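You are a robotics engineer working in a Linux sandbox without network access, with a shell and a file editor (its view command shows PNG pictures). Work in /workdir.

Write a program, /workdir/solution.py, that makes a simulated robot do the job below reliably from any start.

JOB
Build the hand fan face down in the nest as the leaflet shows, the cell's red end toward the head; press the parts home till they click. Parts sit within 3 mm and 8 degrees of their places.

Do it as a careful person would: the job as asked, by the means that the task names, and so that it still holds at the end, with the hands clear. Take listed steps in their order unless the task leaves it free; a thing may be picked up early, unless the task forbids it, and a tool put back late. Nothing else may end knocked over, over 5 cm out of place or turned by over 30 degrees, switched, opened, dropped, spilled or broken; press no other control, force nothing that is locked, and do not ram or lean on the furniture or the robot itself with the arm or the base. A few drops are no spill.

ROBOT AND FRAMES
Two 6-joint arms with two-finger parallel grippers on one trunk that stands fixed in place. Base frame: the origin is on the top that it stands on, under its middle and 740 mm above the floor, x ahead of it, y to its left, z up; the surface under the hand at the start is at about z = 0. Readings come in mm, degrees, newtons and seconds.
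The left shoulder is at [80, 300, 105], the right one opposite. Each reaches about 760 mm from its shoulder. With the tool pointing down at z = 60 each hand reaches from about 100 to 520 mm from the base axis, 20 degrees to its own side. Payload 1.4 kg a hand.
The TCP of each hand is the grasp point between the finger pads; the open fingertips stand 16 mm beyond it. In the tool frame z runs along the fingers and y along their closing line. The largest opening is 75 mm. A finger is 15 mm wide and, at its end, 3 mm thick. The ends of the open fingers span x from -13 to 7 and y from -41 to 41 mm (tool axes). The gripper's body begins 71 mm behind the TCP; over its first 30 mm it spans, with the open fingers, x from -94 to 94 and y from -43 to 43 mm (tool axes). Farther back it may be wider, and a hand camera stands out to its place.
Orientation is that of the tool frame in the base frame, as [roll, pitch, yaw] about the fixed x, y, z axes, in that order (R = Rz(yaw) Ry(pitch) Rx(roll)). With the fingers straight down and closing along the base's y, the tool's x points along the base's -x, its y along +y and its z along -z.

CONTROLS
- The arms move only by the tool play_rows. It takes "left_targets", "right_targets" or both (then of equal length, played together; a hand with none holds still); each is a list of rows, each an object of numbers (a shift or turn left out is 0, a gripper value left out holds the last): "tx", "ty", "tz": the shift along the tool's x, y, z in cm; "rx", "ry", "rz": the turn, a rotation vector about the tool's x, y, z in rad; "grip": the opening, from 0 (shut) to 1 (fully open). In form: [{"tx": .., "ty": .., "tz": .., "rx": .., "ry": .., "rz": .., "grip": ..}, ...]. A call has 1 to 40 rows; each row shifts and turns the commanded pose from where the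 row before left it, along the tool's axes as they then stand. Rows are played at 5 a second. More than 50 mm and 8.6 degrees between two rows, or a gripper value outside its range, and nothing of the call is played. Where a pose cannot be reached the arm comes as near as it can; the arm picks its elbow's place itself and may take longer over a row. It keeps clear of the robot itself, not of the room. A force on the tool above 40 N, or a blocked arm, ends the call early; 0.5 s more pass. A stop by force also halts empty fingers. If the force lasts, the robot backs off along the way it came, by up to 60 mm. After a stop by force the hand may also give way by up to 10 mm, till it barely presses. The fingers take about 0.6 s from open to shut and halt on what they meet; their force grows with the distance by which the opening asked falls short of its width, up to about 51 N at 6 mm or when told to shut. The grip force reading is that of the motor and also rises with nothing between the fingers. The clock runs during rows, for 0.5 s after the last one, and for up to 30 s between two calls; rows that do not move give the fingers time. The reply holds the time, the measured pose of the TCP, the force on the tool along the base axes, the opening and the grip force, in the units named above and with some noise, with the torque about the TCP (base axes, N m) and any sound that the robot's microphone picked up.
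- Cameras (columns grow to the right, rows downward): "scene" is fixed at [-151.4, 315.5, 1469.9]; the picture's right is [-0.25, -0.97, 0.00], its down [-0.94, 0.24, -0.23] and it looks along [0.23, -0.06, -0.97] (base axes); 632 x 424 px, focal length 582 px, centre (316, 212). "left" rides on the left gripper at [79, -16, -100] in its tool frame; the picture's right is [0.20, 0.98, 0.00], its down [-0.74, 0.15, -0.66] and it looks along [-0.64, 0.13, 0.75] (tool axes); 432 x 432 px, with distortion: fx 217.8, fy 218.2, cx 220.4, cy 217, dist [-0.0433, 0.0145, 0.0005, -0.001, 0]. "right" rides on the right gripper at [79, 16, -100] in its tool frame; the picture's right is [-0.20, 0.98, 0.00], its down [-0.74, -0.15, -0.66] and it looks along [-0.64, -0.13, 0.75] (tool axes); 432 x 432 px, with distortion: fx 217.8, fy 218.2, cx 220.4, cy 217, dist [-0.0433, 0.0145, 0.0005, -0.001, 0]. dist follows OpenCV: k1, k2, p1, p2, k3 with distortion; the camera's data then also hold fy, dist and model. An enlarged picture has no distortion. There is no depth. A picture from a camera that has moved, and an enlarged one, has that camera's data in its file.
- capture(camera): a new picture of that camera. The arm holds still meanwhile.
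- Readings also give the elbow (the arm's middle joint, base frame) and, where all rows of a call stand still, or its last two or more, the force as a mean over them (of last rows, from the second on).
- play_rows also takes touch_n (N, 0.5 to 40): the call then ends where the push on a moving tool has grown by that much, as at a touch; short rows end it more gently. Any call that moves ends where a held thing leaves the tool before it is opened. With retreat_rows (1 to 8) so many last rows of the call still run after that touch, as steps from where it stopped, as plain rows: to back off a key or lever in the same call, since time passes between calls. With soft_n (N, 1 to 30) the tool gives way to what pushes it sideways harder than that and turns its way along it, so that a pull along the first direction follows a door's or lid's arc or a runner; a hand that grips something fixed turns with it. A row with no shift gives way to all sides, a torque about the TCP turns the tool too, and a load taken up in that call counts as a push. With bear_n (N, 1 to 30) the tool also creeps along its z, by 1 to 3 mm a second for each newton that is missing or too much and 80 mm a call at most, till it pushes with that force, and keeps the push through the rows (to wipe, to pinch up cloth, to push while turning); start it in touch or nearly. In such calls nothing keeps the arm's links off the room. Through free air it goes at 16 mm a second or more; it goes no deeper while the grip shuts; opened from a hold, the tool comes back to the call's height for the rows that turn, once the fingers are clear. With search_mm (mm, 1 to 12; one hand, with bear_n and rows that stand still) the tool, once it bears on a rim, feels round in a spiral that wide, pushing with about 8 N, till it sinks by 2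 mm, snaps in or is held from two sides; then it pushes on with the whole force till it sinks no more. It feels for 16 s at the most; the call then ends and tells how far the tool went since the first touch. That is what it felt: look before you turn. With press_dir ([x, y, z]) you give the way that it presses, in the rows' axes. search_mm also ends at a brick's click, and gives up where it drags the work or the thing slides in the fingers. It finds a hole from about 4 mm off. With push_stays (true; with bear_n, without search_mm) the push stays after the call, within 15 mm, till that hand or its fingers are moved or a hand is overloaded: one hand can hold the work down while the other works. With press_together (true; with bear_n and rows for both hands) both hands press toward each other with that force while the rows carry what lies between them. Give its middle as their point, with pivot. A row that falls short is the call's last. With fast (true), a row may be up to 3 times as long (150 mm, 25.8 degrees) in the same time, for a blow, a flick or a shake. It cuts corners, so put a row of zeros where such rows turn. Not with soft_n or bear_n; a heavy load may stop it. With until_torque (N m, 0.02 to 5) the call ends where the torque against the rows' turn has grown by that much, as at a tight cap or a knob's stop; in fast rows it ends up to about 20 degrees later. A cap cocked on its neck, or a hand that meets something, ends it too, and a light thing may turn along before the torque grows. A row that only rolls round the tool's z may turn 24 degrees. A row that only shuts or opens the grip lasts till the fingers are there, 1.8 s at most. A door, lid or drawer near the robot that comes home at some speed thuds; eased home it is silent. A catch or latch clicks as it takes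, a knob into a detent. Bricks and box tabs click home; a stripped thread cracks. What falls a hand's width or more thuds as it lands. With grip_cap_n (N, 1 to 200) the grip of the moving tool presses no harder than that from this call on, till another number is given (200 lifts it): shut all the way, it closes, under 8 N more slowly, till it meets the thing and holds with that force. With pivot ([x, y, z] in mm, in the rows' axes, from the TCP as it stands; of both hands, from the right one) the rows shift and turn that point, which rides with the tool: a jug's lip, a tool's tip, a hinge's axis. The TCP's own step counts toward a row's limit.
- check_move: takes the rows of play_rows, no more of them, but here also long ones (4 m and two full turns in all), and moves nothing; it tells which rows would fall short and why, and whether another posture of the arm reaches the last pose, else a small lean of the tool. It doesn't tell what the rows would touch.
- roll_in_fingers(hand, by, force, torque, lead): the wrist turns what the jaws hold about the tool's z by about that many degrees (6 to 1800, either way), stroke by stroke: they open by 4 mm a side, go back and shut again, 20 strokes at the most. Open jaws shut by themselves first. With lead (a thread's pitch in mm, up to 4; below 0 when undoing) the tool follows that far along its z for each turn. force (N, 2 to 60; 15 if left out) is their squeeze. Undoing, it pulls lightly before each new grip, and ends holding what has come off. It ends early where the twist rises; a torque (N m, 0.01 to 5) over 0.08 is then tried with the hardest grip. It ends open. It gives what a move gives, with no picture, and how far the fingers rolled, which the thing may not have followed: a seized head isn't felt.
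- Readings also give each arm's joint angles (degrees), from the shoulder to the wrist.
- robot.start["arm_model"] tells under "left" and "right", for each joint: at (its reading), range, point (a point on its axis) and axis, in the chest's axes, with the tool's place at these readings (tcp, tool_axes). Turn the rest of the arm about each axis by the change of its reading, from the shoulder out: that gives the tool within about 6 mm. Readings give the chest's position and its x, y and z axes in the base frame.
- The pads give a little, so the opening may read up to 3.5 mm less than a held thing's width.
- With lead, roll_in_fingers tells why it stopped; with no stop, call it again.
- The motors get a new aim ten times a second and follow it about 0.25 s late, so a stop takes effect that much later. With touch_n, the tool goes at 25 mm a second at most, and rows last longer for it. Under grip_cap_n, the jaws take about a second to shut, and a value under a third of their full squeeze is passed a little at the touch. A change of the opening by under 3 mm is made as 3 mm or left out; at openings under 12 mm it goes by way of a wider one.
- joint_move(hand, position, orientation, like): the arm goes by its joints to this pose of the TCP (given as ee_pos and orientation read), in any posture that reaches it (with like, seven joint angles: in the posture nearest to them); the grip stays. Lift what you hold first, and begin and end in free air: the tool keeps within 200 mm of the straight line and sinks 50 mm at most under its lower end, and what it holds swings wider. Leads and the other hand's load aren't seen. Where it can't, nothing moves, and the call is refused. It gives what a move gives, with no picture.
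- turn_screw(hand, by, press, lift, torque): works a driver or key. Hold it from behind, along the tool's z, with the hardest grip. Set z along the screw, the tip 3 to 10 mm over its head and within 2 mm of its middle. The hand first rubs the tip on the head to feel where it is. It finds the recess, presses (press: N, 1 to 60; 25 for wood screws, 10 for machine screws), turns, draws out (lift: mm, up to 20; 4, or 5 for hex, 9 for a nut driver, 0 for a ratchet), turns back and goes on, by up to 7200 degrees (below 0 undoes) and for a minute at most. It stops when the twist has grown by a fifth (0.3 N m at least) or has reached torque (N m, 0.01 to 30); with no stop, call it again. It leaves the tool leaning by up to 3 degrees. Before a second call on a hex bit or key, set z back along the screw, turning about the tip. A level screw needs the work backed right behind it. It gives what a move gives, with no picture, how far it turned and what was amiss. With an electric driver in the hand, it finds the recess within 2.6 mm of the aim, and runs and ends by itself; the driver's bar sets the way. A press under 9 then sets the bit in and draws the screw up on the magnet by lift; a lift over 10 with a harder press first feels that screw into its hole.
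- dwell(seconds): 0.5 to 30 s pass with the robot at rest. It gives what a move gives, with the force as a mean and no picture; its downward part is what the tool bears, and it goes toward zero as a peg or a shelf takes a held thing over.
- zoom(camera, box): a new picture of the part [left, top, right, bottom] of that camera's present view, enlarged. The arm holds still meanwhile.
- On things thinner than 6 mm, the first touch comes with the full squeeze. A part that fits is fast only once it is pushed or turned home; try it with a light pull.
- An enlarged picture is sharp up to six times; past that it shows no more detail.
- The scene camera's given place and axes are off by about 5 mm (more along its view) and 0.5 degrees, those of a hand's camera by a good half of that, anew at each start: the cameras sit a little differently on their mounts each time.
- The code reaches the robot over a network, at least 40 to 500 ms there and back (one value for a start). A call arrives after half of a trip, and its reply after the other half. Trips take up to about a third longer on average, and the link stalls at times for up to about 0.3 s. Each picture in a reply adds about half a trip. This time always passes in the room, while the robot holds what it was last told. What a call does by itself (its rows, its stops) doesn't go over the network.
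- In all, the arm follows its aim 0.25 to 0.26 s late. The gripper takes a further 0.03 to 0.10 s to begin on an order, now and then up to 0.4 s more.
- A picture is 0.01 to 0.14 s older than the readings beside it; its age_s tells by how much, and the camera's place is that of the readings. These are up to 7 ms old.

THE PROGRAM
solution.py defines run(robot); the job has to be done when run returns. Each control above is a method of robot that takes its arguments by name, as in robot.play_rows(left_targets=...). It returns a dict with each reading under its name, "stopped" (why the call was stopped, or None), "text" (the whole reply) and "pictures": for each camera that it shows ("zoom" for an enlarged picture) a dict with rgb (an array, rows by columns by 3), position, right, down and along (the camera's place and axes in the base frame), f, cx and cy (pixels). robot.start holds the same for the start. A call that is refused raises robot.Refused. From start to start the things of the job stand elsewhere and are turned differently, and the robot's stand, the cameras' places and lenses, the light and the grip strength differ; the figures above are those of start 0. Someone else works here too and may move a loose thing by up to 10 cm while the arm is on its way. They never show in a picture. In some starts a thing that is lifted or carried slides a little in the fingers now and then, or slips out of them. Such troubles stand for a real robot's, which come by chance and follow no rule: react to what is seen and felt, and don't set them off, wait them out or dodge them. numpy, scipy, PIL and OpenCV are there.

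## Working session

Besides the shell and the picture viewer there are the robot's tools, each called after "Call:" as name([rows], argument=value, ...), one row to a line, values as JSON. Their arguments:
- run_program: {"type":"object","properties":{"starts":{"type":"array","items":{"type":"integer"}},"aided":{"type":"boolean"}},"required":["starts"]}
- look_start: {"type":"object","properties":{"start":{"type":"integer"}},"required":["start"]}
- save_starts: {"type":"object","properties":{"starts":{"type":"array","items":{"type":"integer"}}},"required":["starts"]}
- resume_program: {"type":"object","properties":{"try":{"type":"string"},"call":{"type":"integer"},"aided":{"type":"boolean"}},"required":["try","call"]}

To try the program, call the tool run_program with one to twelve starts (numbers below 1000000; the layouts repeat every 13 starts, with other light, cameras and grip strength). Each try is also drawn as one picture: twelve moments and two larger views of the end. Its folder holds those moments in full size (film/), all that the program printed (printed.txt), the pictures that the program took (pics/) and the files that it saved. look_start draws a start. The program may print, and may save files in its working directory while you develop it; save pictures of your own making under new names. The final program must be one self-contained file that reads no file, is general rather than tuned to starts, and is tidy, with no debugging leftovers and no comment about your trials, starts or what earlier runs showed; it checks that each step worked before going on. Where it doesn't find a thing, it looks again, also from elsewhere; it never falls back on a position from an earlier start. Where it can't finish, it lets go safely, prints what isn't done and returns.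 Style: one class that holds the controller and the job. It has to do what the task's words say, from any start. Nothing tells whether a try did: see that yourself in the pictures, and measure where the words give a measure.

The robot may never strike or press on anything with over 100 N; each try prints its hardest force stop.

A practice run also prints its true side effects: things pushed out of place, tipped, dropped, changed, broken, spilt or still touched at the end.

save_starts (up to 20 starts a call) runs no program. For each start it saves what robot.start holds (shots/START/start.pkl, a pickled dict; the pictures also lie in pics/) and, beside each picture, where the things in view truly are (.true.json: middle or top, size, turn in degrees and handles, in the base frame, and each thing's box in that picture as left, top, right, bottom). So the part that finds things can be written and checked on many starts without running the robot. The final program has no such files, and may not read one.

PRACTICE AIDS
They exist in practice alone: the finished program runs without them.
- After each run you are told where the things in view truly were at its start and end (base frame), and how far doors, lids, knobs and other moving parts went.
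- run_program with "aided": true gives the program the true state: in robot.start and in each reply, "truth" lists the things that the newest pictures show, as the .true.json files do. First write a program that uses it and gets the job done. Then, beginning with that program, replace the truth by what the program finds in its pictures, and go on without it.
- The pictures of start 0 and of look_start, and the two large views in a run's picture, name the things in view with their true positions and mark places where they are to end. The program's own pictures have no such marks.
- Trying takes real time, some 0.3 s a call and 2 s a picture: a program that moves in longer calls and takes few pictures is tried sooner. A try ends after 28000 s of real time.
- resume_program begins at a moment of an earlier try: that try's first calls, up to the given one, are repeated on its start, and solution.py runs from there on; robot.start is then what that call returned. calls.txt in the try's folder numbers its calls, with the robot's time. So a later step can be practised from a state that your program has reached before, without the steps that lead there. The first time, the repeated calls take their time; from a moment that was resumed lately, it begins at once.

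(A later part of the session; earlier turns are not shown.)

View /workdir/tmp/m2.png

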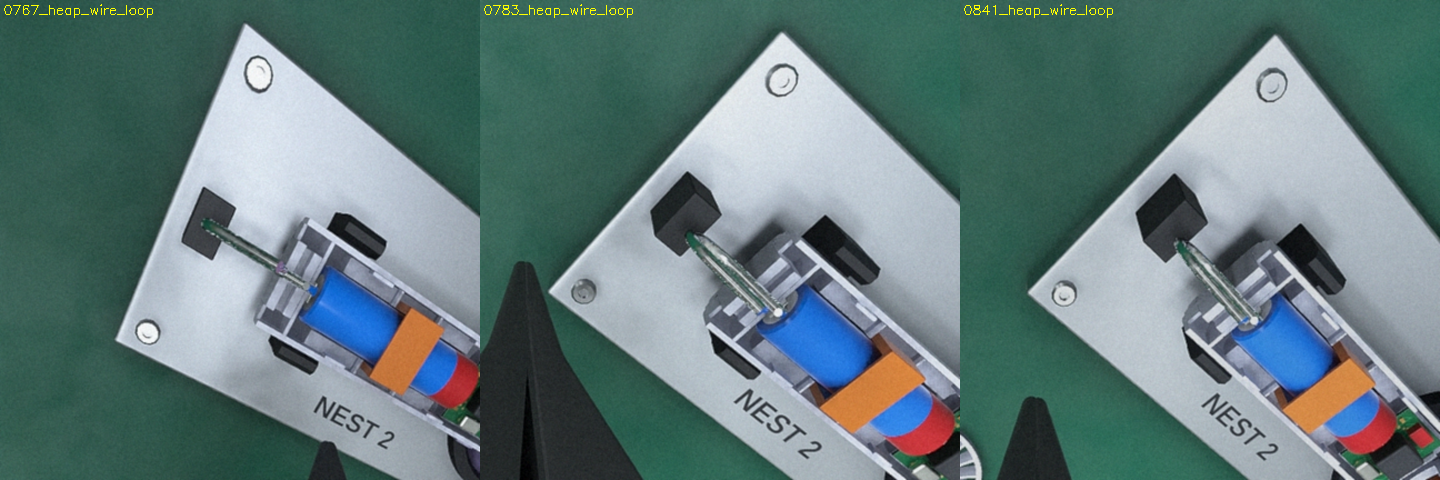

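```bash
cd /workdir; ls; cat mk; wc -l src/*; awk 'length>120{print FILENAME": "FNR": "length}' src/*.py
```

```text
__pycache__
dev
mk
pics
runs
shots
solution.py
src
start0
tmp
#!/bin/sh
# mk body.py : dev build (with #D lines, devlib, body).  mk : final build
cd /workdir
if [ -n "$1" ]; then cat src/[a-y]_*.py dev/devlib.py $1 > solution.py; else cat src/[a-z]_*.py | grep -v '#D$' > solution.py; fi
python3 -m py_compile solution.py && echo built
   148 src/a_geo.py
   308 src/b_vis.py
   224 src/c_models.py
   181 src/d_arm.py
   498 src/e_job.py
   210 src/f_find.py
   167 src/g_plan.py
   425 src/h_move.py
     4 src/z_run.py
  2165 total
src/e_job.py: 183: 121
src/e_job.py: 449: 149
src/f_find.py: 37: 121
src/f_find.py: 64: 125
src/h_move.py: 18: 143
src/h_move.py: 39: 158
src/h_move.py: 245: 169
src/h_move.py: 366: 136
```

```bash
cd /workdir; cat src/h_move.py src/z_run.py
```

```text
    # ------------------------------------------------------------ taking and setting down

    def sight(self, arm, part, T):
        """The pose of a loose part in a close look, if it still lies about at T."""
        view = self.look(arm, apply(T, part.middle), part.radius + 14)
        self.keep(view, "sight " + part.name) #D
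        poses = [pose(T[:3, 3] + [0, 0, h], rot("z", a) @ T[:3, :3]) for a in (-4, 0, 4) for h in (-2, 1, 4)]
        tilt = 0.5 if part.fell is None else 3
        screens = self.fixed() * (part.fell is None)
        seen = self.locate(view, part, poses, 12, (4, 4, 2, tilt, tilt, 4), screens)
        if seen.met < 0.38:
            print("  sight failed", seen.met) #D
            return None
        expected = pose([*seen.T[:2, 3], T[2, 3]], rot("z", heading(seen.T @ inv(T))) @ T[:3, :3])
        free = seen.T[2, 3] - T[2, 3] #D
        seen = fit([(view, part.shape)], seen.T, (4, 4, 1.2, tilt, tilt, 4), 0.4, screens, expected)
        print("  sight", offset(T, seen.T) * [1, 1, 1, 57, 57, 57], seen.met, "r", np.linalg.norm(seen.T[:2, 3] - arm.base), "free z", free) #D
        return seen.T

    def regard(self, load, view, sigma):
        """Updates the pose of the held part from a picture, allowing for its having slid between the pads."""
        shape, hand = load.part.shape, self.hand(load.arm)
        expected, cell = hand @ load.pose, max(0.5, 1.3 * shape.gleam)
        mirroring = [(gripper(load.arm.width, 1 + 2 * shape.gleam), hand)] * (shape.gleam > 0)
        guesses = [expected] + search(view, shape, [expected], 2 * sigma[0] + 0.5, cell, mirroring, keep=2)
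        seen = held = best_fit(view, shape, guesses, spread_of(sigma, hand), 0.6, mirroring, expected, bloom=0.1)
        slid = held #D
        if held.met < 0.65:
            slides = [hand @ pose([0, 0, TIP - 3 + z]) @ spin("y", a) @ pose([0, 0, 3 - TIP]) @ load.pose
                      for z in np.arange(-3, min(8, self.depth_of(load, np.eye(4))), 1.5) for a in range(-42, 43, 6)]
            slid = best_fit(view, shape, search(view, shape, slides, 0.6, cell, mirroring),
                            spread_of((0.6, 0.2, 1, 1, 4, 1.5), hand), 0.8, mirroring, bloom=0.1)
            seen = likelier(held, slid, 0.15)
        before = load.pose #D
        load.unseen = 0 if seen.met > 0.2 else load.unseen + 1
        if seen.met > 0.33:
            load.pose = inv(hand) @ seen.T
        print("  in hand", offset(before, load.pose) * [1, 1, 1, 57, 57, 57], held.met, held.gain, slid.met, slid.gain, "SLID" if seen is not held else "") #D

    def look_at_load(self, load, more):
        return self.look(load.arm, apply(self.hand(load.arm) @ load.pose, load.part.middle), load.part.radius + more)

    def depth_of(self, way, T):
        """How far the fingertips reach below the top of the part at T."""
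        return apply(T, way.part.shape.V)[:, 2].max() - apply(T @ way.grasp.pose, [0, 0, TIP])[2] + way.grasp.lean / 9

    def pick(self, way):
        """Goes to a loose part, takes a close look and takes it."""
        arm, part = way.arm, way.part
        self.failed.append(way.start @ way.grasp.pose)
        self.grip(arm, way.grasp.opening)
        self.travel(arm, raised(way.start @ way.grasp.pose, self.depth_of(way, way.start) + 18))
        seen = self.sight(arm, part, way.start)
        if seen is None:
            self.forget(part, way.start[:3, 3])
            raise RuntimeError("the %s is no longer where it was" % part.name)
        self.take(way, seen, 22)
        self.failed.pop()

    def take(self, way, T, lift):
        """Lowers the open fingers round the part at T, grips it and lifts it."""
        arm, part, grasp = way.arm, way.part, way.grasp
        goal = T @ grasp.pose
        above = raised(goal, self.depth_of(way, T) + 3)
        self.slide(arm, above)
        self.settle(arm, above, within=(2, 0.7, 0.7, 1.5), tries=3)
        self.slide(arm, raised(goal, 1), 6)
        self.settle(arm, goal, within=(0.35, 0.6, 0.6, 2), tries=5)
        before = self.hand(arm)
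        there = np.linalg.norm(offset(goal, before)[:3]) < 3
        if there:
            self.grip(arm, 0, grasp.squeeze)
        print("  grip", arm.width, grasp.width, "off", offset(goal, before)[:3], offset(goal, self.hand(arm))[:3]) #D
        if not (there and -5 < arm.width - grasp.width < 2):
            self.let_go(arm, grasp.opening, above[2, 3] - goal[2, 3] + 15)
            self.forget(part, T[:3, 3])
            raise RuntimeError("the fingers missed the " + part.name)
        way.pose, way.width, way.unseen = pose([0, 0, -0.4]) @ inv(before) @ T, arm.width, 0
        way.pose[1, 3] = inv(grasp.pose)[1, 3]
        arm.load, way.start, part.fell, part.let_in = way, T, None, None
        self.places.pop(part.name, None)
        self.remap()
        self.slide(arm, raised(self.hand(arm), lift), 8)
        view = self.look_at_load(way, 8)
        self.keep(view, "held " + part.name) #D
        self.regard(way, view, (1.5, 0.3, 0.5, 1, 2, 2))

    def nudge(self, part):
        """Pushes a part out of a tight spot with the shut fingertips, which come and go along their length."""
        arm, start, corner, shift = self.plan_nudge(part)
        print("plan nudge", arm.side, "nudge", 1, start[:3].round(2).tolist(), shift) #D
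        T = self.places[part.name]
        self.failed.append(start)
        self.grip(arm, 0)
        back = pose([0, 0, (apply(T, part.shape.V)[:, 2].max() - apply(start, corner)[2] + 17) / start[2, 2]])
        near = start @ pose([0, 0, -4])
        self.travel(arm, start @ back)
        self.forget(part, apply(T, part.middle) + 0.8 * shift)
        self.slide(arm, near, 6)
        self.settle(arm, near, corner, within=(0.7, 1.5, 1.5, 4), tries=3)
        self.slide(arm, start, 3)
        self.slide(arm, pose(shift) @ start, 4)
        self.slide(arm, pose(0.9 * shift) @ start @ back, 8)
        self.remap()

    def let_go(self, arm, width, rise):
        arm.load = None
        self.grip(arm, width)
        self.slide(arm, raised(self.hand(arm), rise), 8)

    def lay_aside(self, load):
        """Chooses a spot on the mat for a part that was meant for its seat."""
        puts, rest = self.puts(load.part), load.part.rests[0]
        self.remap()
        if not self.choose_spot(load.part, load, rest, rest, puts):
            raise RuntimeError("there is no room to set the %s down" % load.part.name)
        self.failed.append(self.nest @ load.seat @ load.grasp.pose)
        load.seat = None

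    def set_down(self, load):
        arm, part = load.arm, load.part
        self.travel(arm, raised(load.low @ inv(load.pose), 18))
        self.regard(load, self.look_at_load(load, 8), (0.15, 0.1, 0.15, 0.3, 0.5, 0.5))
        goal = load.low @ inv(load.pose)
        self.slide(arm, raised(goal, 1.5), 5)
        sag = arm.sag
        self.follow(arm, [self.dipped(arm, self.joints(arm), self.hand(arm)[2, 3] - goal[2, 3] + 0.8)])
        self.relax(arm, arm.sag - sag)
        self.places[part.name] = load.rest
        self.let_go(arm, load.grasp.opening + 4, 30)
        self.remap()

    # ------------------------------------------------------------ fitting parts in

    def seat_in(self, view, part, seat, screens):
        """Poses of the nest and of a seat in it as this picture shows them, whatever is left of the arm's errors."""
        middle = pose(apply(inv(self.nest), ground(view, view.size / 2, 30)))
        shape = joined([(self.assembly, inv(middle))])
        expected = self.nest @ middle
        guesses = [expected] + search(view, shape, [raised(expected, h) for h in (-2, 0, 2)], 5, 0.7, screens, keep=2)
        seen = best_fit(view, shape, guesses, [1.5, 1.5, 1, 0.25, 0.25, 0.4], 1, screens, expected, 2500)
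        print("  nest", offset(expected, seen.T) * [1, 1, 1, 57, 57, 57], seen.met) #D
        nest_pose = work = seen.T @ inv(middle)
        if part.host != "nest":
            parts = joined([(self.things[name].shape, inv(middle) @ T)
                            for name, T in self.built.items() if name != "nest"])
            before = seen.T #D
            seen = fit([(view, parts)], seen.T, [0.5, 0.5, 0.2, 0.1, 0.1, 0.7], 0.7, screens, count=2000)
            print("  work", offset(before, seen.T) * [1, 1, 1, 57, 57, 57], seen.met) #D
            work = seen.T @ inv(middle)
        if part.slot:
            middle, width = part.slot
            work = work @ pose([0, dark_band(view, work @ seat @ pose(middle), width), 0])
        return nest_pose, work @ seat

    def aim(self, load, aside):
        """Pose of the seat, shifted a little along the hand's axes, as one picture shows it with the held part."""
        arm, part = load.arm, load.part
        view = self.look_at_load(load, 28)
        self.keep(view, "hover " + part.name) #D
        self.regard(load, view, (0.15, 0.1, 0.15, 0.3, 0.5, 0.5))
        nest, seat = self.seat_in(view, part, load.seat, [(part.shape, self.hand(arm) @ load.pose)])
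        self.drawn(view, [(self.assembly, nest), (part.shape, self.hand(arm) @ load.pose)], "hover " + part.name) #D
        return pose([*self.hand(arm)[:2, :2] @ aside, 0]) @ seat

    def lower_in(self, load, seat, aside):
        """One try at lowering the held part into its seat; gives the height above the seat that it came to.

        It passes each entry by the shoulder alone, since every joint that starts to move adds a sideways error."""
        arm, part = load.arm, load.part

        def above(height):
            return pose(self.nest[:3, :3] @ [0, shift, height]) @ seat @ inv(load.pose)

        def before(entry):
            return tool_pose(arm.build, self.dipped(arm, joint_angles(arm.build, above(entry - 0.5)), -2.5))

        def gap():
            return (inv(seat) @ self.hand(arm) @ load.pose)[2, 3]
        where = lambda: (inv(pose(seat[:3, 3], self.nest[:3, :3])) @ self.hand(arm) @ load.pose)[:3, 3] #D

        end = max(part.short, part.catch - 0.5)
        for entry, shift in part.entries.items():
            free = entry == max(part.entries)
            if free or gap() > entry + 6:
                self.slide(arm, before(entry), 5)
                seat = self.aim(load, aside)
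            self.settle(arm, before(entry), load.pose[:3, 3], tries=8 if free else 5)
            if free:
                sag = arm.sag
            first = where() #D
            self.follow(arm, [self.dipped(arm, self.joints(arm), gap() - max(entry - 2.5, end))])
            print("  start", first, "dipped", where()) #D
        height = np.inf
        while part.slides and end + 1.2 < gap() < height - 0.6:
            height = gap()
            self.settle(arm, above(max(end, height - 3)), load.pose[:3, 3], tries=2)
            print("  slid", where()) #D
        print("  lowered", where(), arm.force) #D
        self.second_opinion(load, seat, seat) #D
        height = gap()
        print("  strain", arm.sag - sag) #D
        self.relax(arm, arm.sag - sag)
        print("  relaxed", where(), arm.force) #D
        return height

    def insert(self, load):
        """Brings the held part into its seat, as deep as it goes lightly; tells whether it went in."""
        arm, part = load.arm, load.part
        hover = max(part.entries) + 9
        self.travel(arm, raised(self.nest @ load.seat, hover) @ inv(load.pose))
        self.checkpoint("over " + part.name) #D
        for n, aside in enumerate([(0, 0), (0, 0), (1.1, 0), (-1.1, 0), (0, 0.8), (0, -0.8)]):
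            seat = self.aim(load, aside)
            if load.unseen > 1:
                break
            height = self.lower_in(load, seat, aside)
            if height < part.release + 0.2 * n or self.clicks > self.clicks_due():
                self.let_go(arm, load.grasp.width + 6, self.depth_of(load, np.eye(4)) + 10)
                return True
            self.slide(arm, raised(self.hand(arm), hover - height), 5)
        return False

    def clicks_due(self):
        return sum(part.catch > 0 for part in self.parts if part.name in self.built)

    def inspect(self, arm, part, seat):
        """Poses, as the arm sees them now, of a seat and of the part that should be in it (None if not seen)."""
        view = self.look(arm, apply(self.nest @ seat, part.middle), part.radius + 25)
        nest, seat = self.seat_in(view, part, seat, [(part.shape, self.nest @ seat)])
        screens, cell = [(self.assembly, nest)], max(0.5, 1.3 * part.shape.gleam)
        usual = seat @ part.waits
        flat = best_fit(view, part.shape, [raised(usual, height) for height in (0, 2, 4)], spread_of(part.play, seat),
                        1, screens, usual, bloom=0.1)
        roll, pitch = np.minimum(16, 1000 / np.ptp(part.shape.V, axis=0)[:2])
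        tilts = [(0, 0)] + [tilt for share in (-1, -0.5, 0.5, 1) for tilt in ((share * pitch, 0), (0, share * roll))]
        poses = [raised(seat, height) @ spin("xy", tilt) for height in (3, 7) for tilt in tilts]
        askew = best_fit(view, part.shape, search(view, part.shape, poses, 8, cell, screens),
                         [3, 3, 3, 8, 8, 6], 1, screens, bloom=0.1)
        seen = likelier(flat, askew, 0.11)
        T = seen.T if seen.T[2, 3] > seat[2, 3] else at_height(view, part, seen.T, seat[2, 3])
        self.keep(view, "placed " + part.name, seat=seat, nest=nest) #D
        self.drawn(view, [(self.assembly, nest), (part.shape, seen.T)], "placed " + part.name) #D
        print("  placed", offset(np.eye(4), inv(seat) @ seen.T) * [1, 1, 1, 57, 57, 57], flat.met, flat.gain, askew.met, askew.gain, "ASKEW" if seen is askew else "") #D
        return seat, T if seen.met > 0.27 else None

    def poise(self, arm, part, seat, presses):
        """Brings the fingertips over a part, ready to press it; gives their pose in the seat's frame."""
        self.remap(without=("nest",))
        _, T, hold = max(((*self.best_turn(arm, part, self.nest @ seat, hold, hold.width), hold) for hold in presses),
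                         key=lambda o: o[0] - np.linalg.norm(offset(self.hand(arm), o[1] @ o[2].pose)[3:]) / 20)
        self.remap(also=[(part.shape, raised(self.nest @ seat, 4))])
        self.travel(arm, raised(T @ hold.pose, 28))
        self.grip(arm, hold.width)
        return inv(self.nest @ seat) @ T @ hold.pose

    def push(self, arm, goal, most):
        """Presses with the fingertips, harder and harder till it clicks or the force is at its most."""
        self.slide(arm, raised(goal, 5), 5)
        self.settle(arm, raised(goal, 5), within=(1, 0.5, 0.5, 2))
        self.slide(arm, goal, 3)
        for force in range(4, most + 1, 5):
            borne = self.bear(arm, goal, (0, 0, TIP), force)
            if not borne or self.clicks > self.clicks_due():
                break
        print("  push", force, offset(goal, self.hand(arm))[:3], arm.force) #D
        self.relax(arm)
        self.slide(arm, raised(self.hand(arm), 18), 8)

    def steadying(self, helper):
        """Poses that set a shut hand on the rotor's hub, each with the corner that touches, the best first."""
        hub, options = apply(self.nest @ self.built["rotor"], [0, 0, 16.6]), []
        for T, corner in self.pointings(helper, hub, range(0, 61, 10), range(-40, 41, 10)):
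            ease = self.comfort(helper, raised(T, 8), 0)
            if ease:
                room = self.room_beside(helper, arm_points(helper.build, joint_angles(helper.build, T), T, 0))
                options.append((ease * min(room, 35) * -T[2, 2], T, corner))
        return [option[1:] for option in sorted(options, key=lambda o: -o[0])]

    def hold_down(self, helper):
        """Sets the fingertips on the head of the fan, if they can get there, and leaves them pressing lightly."""
        self.grip(helper, 0)
        for T, corner in self.steadying(helper)[:3]:
            if self.reach(helper, raised(T, 25)):
                self.slide(helper, raised(T, 5), 5)
                self.settle(helper, raised(T, 5), corner, within=(1, 1, 1, 3), tries=3)
                self.slide(helper, T, 3)
                self.bear(helper, T, corner, 6)
                print("  steady", offset(T, self.hand(helper))[:3], helper.force, helper.q) #D
                return True
        return False

    def push_steadied(self, arm, goal, most):
        """Pushes while the other hand holds the head down, since the work would tip about the saddle."""
        helper = self.other(arm)
        arm.bulk = cKDTree(np.vstack([arm_points(arm.build, joint_angles(arm.build, T), T, arm.width)
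                                      for T in (self.hand(arm), goal)]))
        try:
            held = self.hold_down(helper)
            self.push(arm, goal, most)
            if held:
                self.relax(helper)
                self.slide(helper, raised(self.hand(helper), 20), 8)
                helper.parked = self.follow(helper, helper.way_back)
        finally:
            arm.bulk = None

    def centre(self, way, seat):
        """Pinches from all sides, just above the guides, to nudge a part that has stayed on them into the seat."""
        arm, part = way.arm, way.part
        level = raised(seat, max(part.entries) + 0.8 - apply(way.grasp.pose, [0, 0, TIP])[2])
        poses = [level @ S @ way.grasp.pose for S in part.turns]
        for pair in (poses[::2], poses[1::2]):
            T = max(pair, key=lambda T: room_in_joints(arm, joint_angles(arm.build, T)))
            self.grip(arm, way.grasp.width + 12)
            self.travel(arm, raised(T, 22))
            self.slide(arm, raised(T, 1), 6)
            self.settle(arm, T, within=(0.4, 0.4, 0.4, 2))
            self.grip(arm, way.grasp.width + 0.6, 8)
            self.let_go(arm, way.grasp.width + 6, 22)

    def drive_home(self, way):
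        """Checks the part in its seat and presses it till it clicks; gives its pose in the nest, if it is home.

        A part that will not go home is taken out again."""
        arm, part = way.arm, way.part
        for n in range(part.pushes + 1):
            press = self.poise(arm, part, way.seat, part.presses[n % len(part.presses)])
            seat, T = self.inspect(arm, part, way.seat)
            clicked = self.clicks > self.clicks_due()
            if T is None:
                break
            miss = offset(np.eye(4), inv(seat) @ T)
            aside, height = np.linalg.norm(miss[:2] - part.waits[:2, 3]), miss[2]
            tilt = np.degrees(np.linalg.norm(miss[3:5] - rotvec(part.waits)[:2]))
            turned_off = abs(np.degrees(miss[5])) > part.twist and part.period > 15
            down = aside < 1.8 and height < 1.8 and tilt < 5 and not turned_off
            if clicked or down and not part.catch:
                return way.seat @ spin("z", np.degrees(miss[5]))
            if part.short and aside < 5 and n < 2:
                print("centre") #D
                self.centre(way, seat)
            elif aside > part.slop or tilt > (4 if n else 8) or turned_off or n == part.pushes:
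                self.grip(arm, way.grasp.width + 6)
                self.take(way, T, max(part.entries) + 10)
                return None
            else:
                push = self.push_steadied if part.overhangs else self.push
                push(arm, seat @ pose(miss[:3]) @ press, (29 if n else 24) if part.catch else 9)
            if self.clicks > self.clicks_due():
                return way.seat @ spin("z", np.degrees(miss[5]))
        self.forget(part, apply(seat, part.middle), seat)
        raise RuntimeError("the %s is not in its seat" % part.name)

    def advance(self, part):
        """Takes the part a stage further: to a better spot on the mat, or home."""
        way = next((arm.load for arm in self.arms if arm.load), part.let_in)
        if way is None:
            if part.name not in self.places:
                self.seek(part)
            way = self.plan(part)
            if way is None:
                self.nudge(part)
                return
            print("plan", part.name, way.arm.side, "direct" if way.seat is not None else "relay", round(way.ease, 2), way.grasp.lean) #D
            if way.start is not None:
                self.pick(way)
        if way.arm.load and way.seat is not None and not self.insert(way):
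            self.lay_aside(way)
        if way.seat is None:
            self.set_down(way)
            return
        part.let_in = way
        home = self.drive_home(way)
        if home is not None:
            self.built[part.name] = home
            self.assembly = joined([(self.assembly, np.eye(4)), (part.shape, home)])
            self.clicks, self.failed = self.clicks_due(), []
        self.remap()

    def build_in(self, part):
        trouble = "the %s does not go home" % part.name
        part.searches = 0
        for _ in range(8):
            try:
                self.advance(part)
            except (RuntimeError, self.robot.Refused) as error:
                trouble = error
                print("TROUBLE", error) #D
                self.checkpoint("trouble") #D
                self.remap()
            if part.name in self.built:
                self.checkpoint("built " + part.name) #D
                return
        raise RuntimeError(trouble)

    # ------------------------------------------------------------ the whole job

    def withdraw(self, arm):
        """Sets down what the hand still holds and takes the hand out of the way."""
        if arm.load:
            if arm.load.seat is not None:
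                self.lay_aside(arm.load)
            self.set_down(arm.load)
        if not arm.parked:
            self.park(arm)

    def run(self):
        try:
            self.get_ready()
            self.checkpoint("ready") #D
            self.survey()
            self.checkpoint("surveyed") #D
            for part in self.parts:
                self.build_in(part)
        except (RuntimeError, self.robot.Refused) as error:
            print("Stopped: %s." % error)
        for arm in self.arms:
            try:
                self.withdraw(arm)
            except (RuntimeError, self.robot.Refused) as error:
                print("The %s hand is not clear: %s." % (arm.side, error))
        left = [part.name for part in self.parts if part.name not in self.built]
        print("Not built in: %s." % ", ".join(left) if left else "The fan is built.")


def run(robot):
    FanBuilder(robot).run()
```

```bash
cd /workdir; cat src/e_job.py
```

```text
# ---------------------------------------------------------------- the job


class FanBuilder:
    """Controller of both arms and the job that they do."""

    def __init__(self, robot):
        self.robot = robot
        self.arms = [self.new_arm(side) for side in ("left", "right")]
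        self.parts = new_parts()
        self.things = {part.name: part for part in [new_part("pallet", pallet(), 180), *self.parts]}
        self.places = {}
        self.built = {"nest": np.eye(4)}
        self.mast, self.assembly, self.nest, self.nest_sights = mast(), nest(), None, []
        self.mat, self.paper = (np.zeros(mat_points().shape[:2], kind) for kind in (bool, int))
        self.clicks = 0
        self.failed, self.doubts = [], []
        self.random = np.random.default_rng(0)
        self.remap()

    def new_arm(self, side):
        start = self.robot.start
        base = np.add(start["arm_model"][side]["point"][0], start["chest position"])[:2]
        arm = SimpleNamespace(side=side, base=base, outward=np.sign(base[1]), lens=start["pictures"][side], load=None,
                              lead=np.zeros(6), sag=np.zeros(6), play=np.zeros(6), errors=np.zeros(6),
                              calibrated=False, bulk=None)
        arm.given = arm.build = SimpleNamespace(stand=pose([*base, 0]), flange=np.eye(4))
        arm.rest = joint_angles(arm.given, self.post(arm, 75 * arm.outward, 200, 130))
        self.read(arm, start)
        arm.home = arm.q
        arm.mount = inv(tool_pose(arm.given, arm.q)) @ camera_pose(arm.lens)
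        return arm

    # ------------------------------------------------------------ moving

    def read(self, arm, reply):
        T = pose(reply[arm.side + "_ee_pos"], rot("xyz", reply[arm.side + "_orientation"]))
        arm.q, arm.width = joint_angles(arm.given, T), reply[arm.side + "_grip_width"]
        arm.force = np.array(reply[arm.side + "_wrist_force"])

    def joints(self, arm):
        """True joint angles."""
        return arm.q + arm.play + arm.errors

    def hand(self, arm):
        """True pose of the tool."""
        return tool_pose(arm.build, self.joints(arm))

    def play(self, arm, rows, **options):
        reply = self.robot.play_rows(**{arm.side + "_targets": rows}, **options)
        self.read(arm, reply)
        self.heard(reply) #D
        self.listen(reply)
        if arm.load and (arm.width < arm.load.width / 2 or "left the tool" in reply["text"]):
            part, T = arm.load.part, self.hand(arm) @ arm.load.pose
            arm.lead = np.zeros(6)
            self.forget(part, apply(T, part.middle), T)
            self.let_go(arm, arm.width + 8, 25)
            raise RuntimeError("the %s slipped out of the fingers" % part.name)
        return reply

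    def listen(self, reply):
        """Counts the catches that take and those that let go again."""
        for line in reply["text"].splitlines():
            if line.startswith("heard"):
                self.clicks += line.count("snap") + line.count("click") - line.count("pop")

    def command(self, arm, aims, still=0):
        """Plays joint aims (as the motors read them) as rows. The present aim lies arm.lead ahead of the reading."""
        poses = [tool_pose(arm.given, arm.q + arm.lead)]
        for q in aims:
            poses += straight(poses[-1], tool_pose(arm.given, q), 45, 8.3)
        steps = [np.r_[D[:3, 3] / 10, rotvec(D)].tolist() for A, B in zip(poses, poses[1:]) for D in [inv(A) @ B]]
        rows = [dict(zip(("tx", "ty", "tz", "rx", "ry", "rz"), step)) for step in steps] + [{}] * still
        for first in range(0, len(rows), 40):
            reply = self.play(arm, rows[first:first + 40])
            if reply["stopped"] or "out of reach" in reply["text"]:
                arm.lead = np.zeros(6)
                return False
        arm.lead = aims[-1] - arm.q
        return True

    def rebase(self, arm, lead):
        """Puts all that the aim is ahead by, beyond the given lead, down to sag: later aims then make up for it."""
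        arm.sag, arm.lead = arm.sag + arm.lead - lead, lead

    def follow(self, arm, path):
        """Moves through true joint angles in free air, each joint led by as much as its friction holds it back."""
        aims, lead, before = [], np.zeros(6), self.joints(arm)
        for q in path:
            step, before = q - before, q
            lead = np.clip(lead + step * 8, -FRICTION, FRICTION)
            arm.play = np.where(np.abs(step) > 0.02, -BACKLASH * np.sign(step), arm.play)
            aims.append(q - arm.errors - arm.play + lead)
        done = self.command(arm, aims, still=1)
        self.rebase(arm, lead * done)
        return done

    def slide(self, arm, T, step=15):
        return self.follow(arm, [joint_angles(arm.build, P) for P in straight(self.hand(arm), T, step)])

    def settle(self, arm, T, point=(0, 0, TIP), within=(0.6, 0.3, 0.3, 0.5), tries=8):
        """Brings a point of the tool to where it is at T, using only the joints that move it most finely.

        within: how far off it may stay (mm) for the shoulder and two wrist joints, and (degrees) for the roll."""
        fine = [1, 3, 4, 5]
        for _ in range(tries):
            q, hand = self.joints(arm), self.hand(arm)
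            J = jacobian(arm.build, q, apply(hand, point))[:, fine]
            roll = np.degrees(rotvec(inv(hand) @ T)[2])
            roll *= abs(roll) > within[3]
            step = np.linalg.solve(J[:, :3], apply(T, point) - apply(hand, point) - roll * J[:, 3])
            step = np.append(step * (np.abs(step) * np.linalg.norm(J[:, :3], axis=0) > within[:3]), roll)
            print("      settle", apply(T, point) - apply(hand, point), step) #D
            if not step.any():
                return True
            aim = np.zeros(6)
            aim[fine] = 0.85 * step
            lead = FRICTION * np.sign(aim)
            self.command(arm, [arm.q + aim + lead], still=1)
            self.rebase(arm, lead)
        return False

    def dipped(self, arm, q, depth):
        """Joint angles at which the shoulder alone has brought the fingertips lower by the depth."""
        slope = jacobian(arm.build, q, apply(tool_pose(arm.build, q), [0, 0, TIP]))[2, 1]
        return q - np.eye(6)[1] * depth / slope

    def bear(self, arm, T, point, force):
        """Pushes down at a point that rides with the tool: the soft joints are aimed beyond the pose T."""
        q, start = joint_angles(arm.build, T), arm.q + arm.lead
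        give = -force * jacobian(arm.build, q, apply(T, point))[2] / STIFFNESS
        aim = q - arm.errors - arm.play + give + np.clip(give, -FRICTION, FRICTION)
        return self.command(arm, np.linspace(start, aim, 2 + int(np.abs(aim - start).max() / 1.2))[1:], still=2)

    def relax(self, arm, strain=0):
        """Takes the push off, leaving the tool where it is. The strain is what passed for sag since the touch."""
        self.rebase(arm, arm.lead + strain)
        self.command(arm, np.linspace(arm.q + arm.lead, arm.q, 4)[1:], still=1)

    def stand(self, arm, row, **options):
        """Plays a row that leaves the aim as it is, and reads where the tool has come to rest."""
        aim = arm.q + arm.lead
        self.play(arm, [row], **options)
        arm.lead = aim - arm.q

    def grip(self, arm, width, force=200):
        self.stand(arm, {"grip": float(np.clip(width / 75, 0, 1))}, grip_cap_n=force)

    # ------------------------------------------------------------ keeping clear

    def remap(self, without=(), also=()):
        """Maps the heights of all that is known."""
        heights = np.float32(behind_mat(self.mat, self.paper, 415))
        paint_heights(heights, self.mast, np.eye(4))
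        self.no_mat = cv2.dilate(np.uint8(heights > 0), round_kernel(6))
        foot = solid([box(-36, 36, -100, 100, 0, 0.3), box(-24, 24, -80, 80, 0, 20), disc(36, 0, 70)])
        for shape, T in [*[(foot, pose([*arm.base, 0])) for arm in self.arms], *self.standing(without), *also]:
            paint_heights(heights, shape, T)
        self.maps = widened(heights)

    def standing(self, without=()):
        """Shapes and poses of the assembly and the loose things."""
        loose = [(self.things[name].shape, T) for name, T in self.places.items() if name not in without]
        return loose + [(self.assembly, self.nest)] * (self.nest is not None and "nest" not in without)

    def finger_room(self, T, width, margin):
        return headroom(self.maps[margin], apply(T, both_fingers(width)))

    def other(self, arm):
        return next(other for other in self.arms if other is not arm)

    def room_beside(self, arm, points):
        """How far points are from the other arm, which is parked unless its bulk is noted."""
        other = self.other(arm)
        if other.bulk is None:
            return room_from_arm(other, other.rest, points).min()
        return min(room_from_arm(other, other.q, points).min(), other.bulk.query(points)[0].min() - 12)

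    def body_room(self, arm, q, T, width, margin):
        """Room above the mapped things and beside the other arm, to which the robot's own limit goes by the readings."""
        points, both = arm_points(arm.build, q, T, width), both_fingers(width, 4)
        beside = self.room_beside(arm, np.vstack([points, apply(T, both)]))
        if beside < 35:
            as_read = apply(tool_pose(arm.given, q - arm.errors), both)
            beside = min(beside, room_from_arm(self.other(arm), self.other(arm).rest, as_read).min())
        return min(headroom(self.maps[margin], points), beside - margin / 2)

    def airy(self, arm, q, margin):
        """Whether the arm and what it holds are clear of everything by the margin."""
        T, gap = tool_pose(arm.build, q), min(margin, 10)
        if room_in_joints(arm, q) < 1 or room_from_self(arm, q, arm.width) < 3 + gap / 2:
            return False
        if min(self.body_room(arm, q, T, arm.width, margin), self.finger_room(T, arm.width, margin)) < gap:
            return False
        return arm.load is None or headroom(self.maps[margin], apply(T @ arm.load.pose, arm.load.part.shape.V)) > gap

    def eased(self, arm, T):
        """Joint angles for a pose on the way; where the wrist cannot bend enough, the tool leans outward."""
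        return np.minimum(joint_angles(arm.build, T), arm.errors + [np.inf, np.inf, np.inf, 84, np.inf, np.inf])

    def swing(self, arm, a, b):
        """Joint angles from a (left out) to b, the tool keeping to an even slope."""
        heights = [tool_pose(arm.build, q)[2, 3] for q in (a, b)]
        for n in range(int(np.abs(b - a).max() / 9) + 1, 200):
            poses = [tool_pose(arm.build, a + (b - a) * k / n) for k in range(n + 1)]
            for T, z in zip(poses, np.linspace(*heights, n + 1)):
                T[2, 3] = z
            steps = np.array([offset(A, B) for A, B in zip(poses, poses[1:])])
            if np.linalg.norm(steps[:, :3], axis=1).max() < 32 and np.linalg.norm(steps[:, 3:], axis=1).max() < 0.12:
                return [self.eased(arm, T) for T in poses[1:]]

    def clear_swing(self, arm, a, b, margin):
        return all(self.airy(arm, q, margin) for q in self.swing(arm, a, b)[::-1])

    def rise(self, arm, *poses):
        """Joint angles along straight lines through the poses, the first left out."""
        return [self.eased(arm, T) for A, B in zip(poses, poses[1:]) for T in straight(A, B, 20)]

    def way_out(self, arm, T, height, margin):
        """Joint angles from a pose out into free air: up to the height at least, and if need be toward open space."""
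        roll = np.clip(joint_angles(arm.build, T)[5], -100, 100)
        haven = self.post(arm, self.bearing(arm, T[:3, 3]), 240, 130) @ spin("z", roll)
        for share in (0, 0.1, 0.2, 0.4, 0.7, 1):
            for z in np.arange(max(height, T[2, 3] + 15 * (share > 0)), 220, 12):
                above = raised(T, z - T[2, 3])
                out = nudged(above, share * offset(above, haven))
                if self.airy(arm, self.eased(arm, out), margin):
                    return self.rise(arm, T, above, out)
        return None

    def detour(self, arm, a, b, margin):
        """Stops on a free way between two postures, found among chance postures ever further from the direct one."""
        trees = [[[a]], [[b]]]
        for n in range(500):
            stray = min(1, 0.15 + n / 200) * self.random.uniform(-1, 1, 6) * [220, 220, 100, 0.3, 0.5, 0.8]
            q = self.eased(arm, nudged(tool_pose(arm.build, a + (b - a) * self.random.random()), stray))
            if not self.airy(arm, q, margin):
                continue
            links = []
            for tree in trees:
                nearest = sorted(tree[1:], key=lambda stops: np.abs(stops[-1] - q).sum())[:2]
                for stops in tree[:1] + nearest:
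                    if self.clear_swing(arm, stops[-1], q, margin):
                        tree.append(stops + [q])
                        links.append(tree[-1])
                        break
            if len(links) == 2:
                return links[0] + links[1][-2::-1]
        return None

    def route(self, arm, goal, margin):
        """A free way to the goal: up, across and down, or else round about.

        A load is carried low. An empty hand stays above any loose part, wherever that may lie by now."""
        start, last = self.hand(arm), [joint_angles(arm.build, goal)]
        least = 80 * (np.linalg.norm(offset(start, goal)[:2]) > 40 and not arm.load)
        for height in np.arange(max(least, min(start[2, 3], goal[2, 3])), max(140, start[2, 3], goal[2, 3]) + 13, 12):
            A, B = (raised(T, max(0, height - T[2, 3])) for T in (start, goal))
            a, b = self.eased(arm, A), self.eased(arm, B)
            if self.airy(arm, a, margin) and self.clear_swing(arm, a, b, margin):
                return self.rise(arm, start, A) + self.swing(arm, a, b) + self.rise(arm, B, goal)[:-1] + last
        up, down = (self.way_out(arm, T, least, margin) for T in (start, goal))
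        stops = up and down and self.detour(arm, up[-1], down[-1], margin)
        return stops and up + [q for a, b in zip(stops, stops[1:]) for q in self.swing(arm, a, b)] + down[::-1] + last

    def post(self, arm, bearing, radius, height, lean=0):
        """The tool pointing down, or leaning outward, square to the arm."""
        return pose([*arm.base, height]) @ spin("z", bearing) @ pose([radius, 0, 0]) @ DOWN @ spin("y", -lean)

    def bearing(self, arm, point):
        return np.degrees(np.arctan2(*(point[:2] - arm.base)[::-1]))

    def reach(self, arm, goal):
        """Takes the tool to the goal if there is a free way, and tells whether there was."""
        other = self.other(arm)
        if not other.parked and other.bulk is None:
            self.park(other)
        path = self.route(arm, goal, 12) or self.route(arm, goal, 3) or self.route(arm, goal, 0)
        if path is None:
            print("NO WAY", arm.side, goal.round(4).tolist()) #D
            self.checkpoint("noway") #D
            return False
        arm.parked, arm.way_back = False, ([self.joints(arm)] + path)[::-1]
        path = [q for q, before in zip(path, [self.joints(arm)] + path) if np.abs(q - before).max() > 1e-3]
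        if path and not self.follow(arm, path):
            self.back_off(arm)
            raise RuntimeError("the %s arm was stopped on its way" % arm.side)
        return True

    def back_off(self, arm):
        """Moves a stopped hand a little toward open space, so that its next way is another one."""
        T = self.hand(arm)
        toward = offset(T, self.post(arm, self.bearing(arm, T[:3, 3]), 240, 130))[:2]
        self.slide(arm, pose([*15 * unit(toward), 6]) @ T, 6)

    def travel(self, arm, goal):
        if not self.reach(arm, goal):
            raise RuntimeError("no free way for the %s arm" % arm.side)

    def park(self, arm):
        self.travel(arm, tool_pose(arm.build, arm.rest))
        arm.parked = True

    # ------------------------------------------------------------ looking

    def zoom(self, camera, centre, half):
        reply = self.robot.zoom(camera=camera, box=[int(v) for v in (*centre - half, *centre + half)])
        self.heard(reply, True) #D
        self.listen(reply)
        return reply["pictures"]["zoom"]

    def look(self, arm, point=None, radius=None):
        """An enlarged picture of a ball round the point, or the whole view."""
        lens = arm.lens
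        size = lens["rgb"].shape[0]
        centre, half = np.full(2, size / 2), size / 2
        if point is not None:
            X = apply(inv(self.hand(arm) @ arm.mount), point)
            ray = X[:2] / max(X[2], 1)
            half = int(np.clip(lens["f"] * radius / max(X[2], 1) * np.sqrt(1 + ray @ ray), size / 12, size / 2))
            centre = np.clip(ray * lens["f"] + [lens["cx"], lens["cy"]], half, size - half).astype(int)
        self.stand(arm, {})
        view = as_view(self.zoom(arm.side, centre, half), self.hand(arm) @ arm.mount)
        view.screens = [(gripper(arm.width, 1.0), self.hand(arm))]
        return view

    def overhead(self, point=None, radius=None):
        """The scene camera's picture of the surroundings of a point, or its whole view."""
        lens = self.robot.start["pictures"]["scene"]
        size = np.array(lens["rgb"].shape[1::-1])
        centre = half = size / 2
        if point is not None:
            view = as_view(lens, camera_pose(lens))
            half = size * np.clip(radius * pixels_per_mm(view, point) / size[1], 1 / 12, 1 / 2)
            centre = np.clip(project(view, point), half, size - half)
        picture = self.zoom("scene", centre, half)
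        return as_view(picture, camera_pose(picture))

    def note_mat(self, view, reach):
        """Marks where the view shows bare mat, and votes on whether the rest is paper or cardboard."""
        points = mat_points()
        uv = project(view, points).clip(-9, 9999)
        shown = (np.linalg.norm(points - view.T[:3, 3], axis=-1) < reach) & inside(view, uv)
        shown &= sample(np.float32(cv2.dilate(screened(view), round_kernel(8))), uv) == 0
        bare = sample(np.float32(green(view, 0.11)), uv) > 0.9
        r, _, b = sample(view.smooth, uv).transpose(2, 0, 1)
        self.mat |= shown & bare
        self.paper += (shown & ~bare) * np.where(r - b > 0.17 * (r + b), -3, r > 110)

    # ------------------------------------------------------------ the nest, and what it tells of the arms

    def spot_nest(self, view, look, step):
        """Searches a wide view for the nest, round points a step apart, and checks the best guesses enlarged."""
        guesses = []
        for point in grid(range(120, 400, step), range(-400, 401, step), [0]):
            if inside(view, project(view, point)):
                poses = [pose(point) @ spin("z", a) @ pose([0, 60, 0]) for a in range(0, 360, 6)]
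                guesses += [fit([(view, self.assembly)], T, [9, 9, 9, 2, 2, 5], 5, count=400)
                            for T in search(view, self.assembly, poses, 0.58 * step, 3, keep=2)]
        for guess in sorted(guesses, key=lambda g: -g.gain)[:3]:
            near = look(apply(guess.T, [0, -60, 10]), 140)
            seen = fit([(near, self.assembly)], guess.T, [9, 9, 12, 2, 2, 5], 5)
            print("nest guess", seen.T[:3, 3], heading(seen.T), seen.met) #D
            if seen.met > 0.45:
                return pose(ground(near, project(near, seen.T[:3, 3])), rot("z", heading(seen.T)))
        return None

    def seek_nest(self):
        """Looks for the nest with the hands' cameras."""
        for bearing in (-30, 0, -60):
            for arm in self.arms:
                self.grip(arm, 0)
                self.travel(arm, self.post(arm, bearing * arm.outward, 250, 200, 15))
                T = self.spot_nest(self.look(arm), lambda point, radius: self.look(arm, point, radius), 65)
                if T is not None:
                    return T
        raise RuntimeError("the nest is not to be seen")

    def measure_mount(self, arm):
        """Finds how the camera sits on the hand from the outlines of the fingers; tells whether they were clear."""
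        sights = []
        for width in (10, 70):
            self.grip(arm, width)
            for y in {0} if width < 20 else {-width / 2, width / 2}:
                view = self.look(arm, apply(self.hand(arm), [0, y, 8]), 20)
                view.T, view.screens = arm.mount, []
                shape = solid(fingers(arm.width, sections=FINGER[:4]))
                shape.sharp[:] = False
                sights.append((view, shape))
        self.grip(arm, 0)
        fits = []
        for shift in sorted(grid(range(-8, 9, 4), range(-8, 9, 4), [0]), key=np.linalg.norm):
            fits += [fit(sights, pose(arm.mount[:3, :3] @ (shift + [0, 0, depth])), [6, 6, 6, 0.25, 0.25, 0.25], 2.5,
                         expected=np.eye(4)) for depth in (-8, 0, 8)]
            best = max(fits, key=lambda f: f.met)
            if best.met > 0.5:
                break
        print("mount", arm.side, offset(np.eye(4), best.T).round(3), best.met) #D
        if best.met > 0.35:
            arm.mount = inv(best.T) @ arm.mount
        return best.met > 0.35

    def views_of(self, arm, points, lowest, tries):
        """Postures in free air from which the hand's camera has the points in view, not too low in the picture."""
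        found = []
        bounds = (-35, 150, 95, -15, -25, -70), (35, 400, 190, 15, 20, 70)
        for aside, radius, height, *turns in self.random.uniform(*bounds, (tries, 6)):
            T = self.post(arm, self.bearing(arm, points.mean(0)) + aside, radius, height) @ spin("xyz", turns)
            X = apply(inv(T @ arm.mount), points)
            rays = X[:, :2] / np.maximum(X[:, 2:], 1)
            if np.abs(rays).max() < 0.9 and rays[:, 1].max() < lowest and X[:, 2].mean() < 420:
                q = joint_angles(arm.build, T)
                found += [q] * bool(room_in_joints(arm, q) > 4 and self.airy(arm, q, 21))
        return found

    def viewpoints(self, arm, count):
        """Postures, as unlike as may be, that show the nest."""
        found = np.array(self.views_of(arm, apply(self.nest, grid([-50, 50], [-165, 45], [10])), 0.45, 2500))
        if len(found) < count:
            raise RuntimeError("the %s hand cannot get a view of the nest" % arm.side)
        marks = np.c_[found[:, 1:3], found[:, 1:4].sum(1), found[:, 4:]] / [30, 40, 20, 15, 50]
        chosen = [np.argmin(np.linalg.norm(marks - marks.mean(0), axis=1))]
        while len(chosen) < count:
            chosen.append(np.argmax(np.linalg.norm(marks[:, None] - marks[chosen], axis=2).min(1)))
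        return found[chosen[:1] + sorted(chosen[1:], key=lambda k: found[k, 5])]

    def calibrate(self, arm):
        """Looks at the nest from several postures to learn the errors of the arm's readings."""
        for q in self.viewpoints(arm, 8):
            if not (self.airy(arm, q, 6) and self.reach(arm, tool_pose(arm.build, q))):
                continue
            arm.calibrated = arm.calibrated or self.measure_mount(arm)
            if not arm.calibrated:
                continue
            known = sum(sight[0] is arm for sight in self.nest_sights)
            view = self.look(arm, apply(self.nest, [0, -60, 10]), 115 if known else 150)
            self.keep(view, "calib") #D
            guesses = search(view, self.assembly, [self.nest @ spin("z", a) for a in (-6, -3, 0, 3, 6)],
                             20 if known else 55, 2)
            seen = best_fit(view, self.assembly, guesses, [20, 20, 20, 4, 4, 4], 5)
            if seen.met > 0.4:
                spread = 1.5 * seen.spread + spread_of([0.5, 0.5, 0.4, 0.1, 0.1, 0.1])
                weight = np.linalg.cholesky(np.linalg.inv(spread)).T
                self.nest_sights.append((arm, arm.q + arm.play, inv(view.T) @ seen.T, weight))
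                self.solve_errors()
        print(arm.side, "errors", arm.errors, "flange", arm.build.flange[:3, 3], "stand", arm.build.stand[:3, 3], "sights", len(self.nest_sights)) #D
        if sum(sight[0] is arm for sight in self.nest_sights) < 3:
            raise RuntimeError("the %s hand's camera does not recognise the nest" % arm.side)
        self.remap()

    def solve_errors(self):
        """Joint errors, builds and the nest's pose that agree best with all sights of the nest.

        These leave a common shift open; it is fixed by taking the first reading of each hand as about right."""
        arms = [arm for arm in self.arms if arm.calibrated]
        sigma = np.r_[0.7, 0.7, 1, 2, 2, 2, 0.7, 0.4, 1.2, np.radians([0.25] * 3), 8, 2, 4, 0.7, 0.7]

        def adopt(x):
            self.nest = pose([x[0], x[1], 0], rot("z", x[2]))
            for arm, values in zip(arms, x[3:].reshape(len(arms), -1) * sigma):
                arm.errors = values[:6]
                arm.build = SimpleNamespace(stand=arm.given.stand @ pose(values[12:15], rot("xy", values[15:])),
                                            flange=pose(values[6:9], turn(values[9:12])))

        def misses(x):
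            adopt(x)
            at_home = [offset(tool_pose(arm.given, arm.home), tool_pose(arm.build, arm.home + arm.errors))[:2] / [2, 4]
                       for arm in arms]
            return np.concatenate([x[3:], *at_home] + [
                weight @ offset(self.nest, tool_pose(arm.build, q + arm.errors) @ arm.mount @ seen)
                for arm, q, seen, weight in self.nest_sights])

        start = np.r_[self.nest[:2, 3], heading(self.nest), np.zeros(len(sigma) * len(arms))]
        adopt(least_squares(misses, start, loss="soft_l1", f_scale=2.5).x)

    def get_ready(self):
        """Draws the hands back from the leaflet, finds the nest and gets to know both arms."""
        for arm in self.arms:
            self.slide(arm, self.post(arm, 0, 185, 130), 30)
            arm.parked = True
        for arm in self.arms:
            self.park(arm)
        view = self.overhead()
        rough = self.spot_nest(view, self.overhead, 200)
        self.note_mat(view, np.inf)
        self.nest = self.seek_nest() if rough is None else rough
        self.remap()
        self.arms.sort(key=lambda arm: np.linalg.norm(arm.base - self.nest[:2, 3]))
        for arm in self.arms:
            self.calibrate(arm)
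        self.mat[:], self.paper[:] = False, 0
        if rough is not None:
            view.T = self.nest @ inv(rough) @ view.T
            self.note_mat(view, np.inf)
        self.remap()
```

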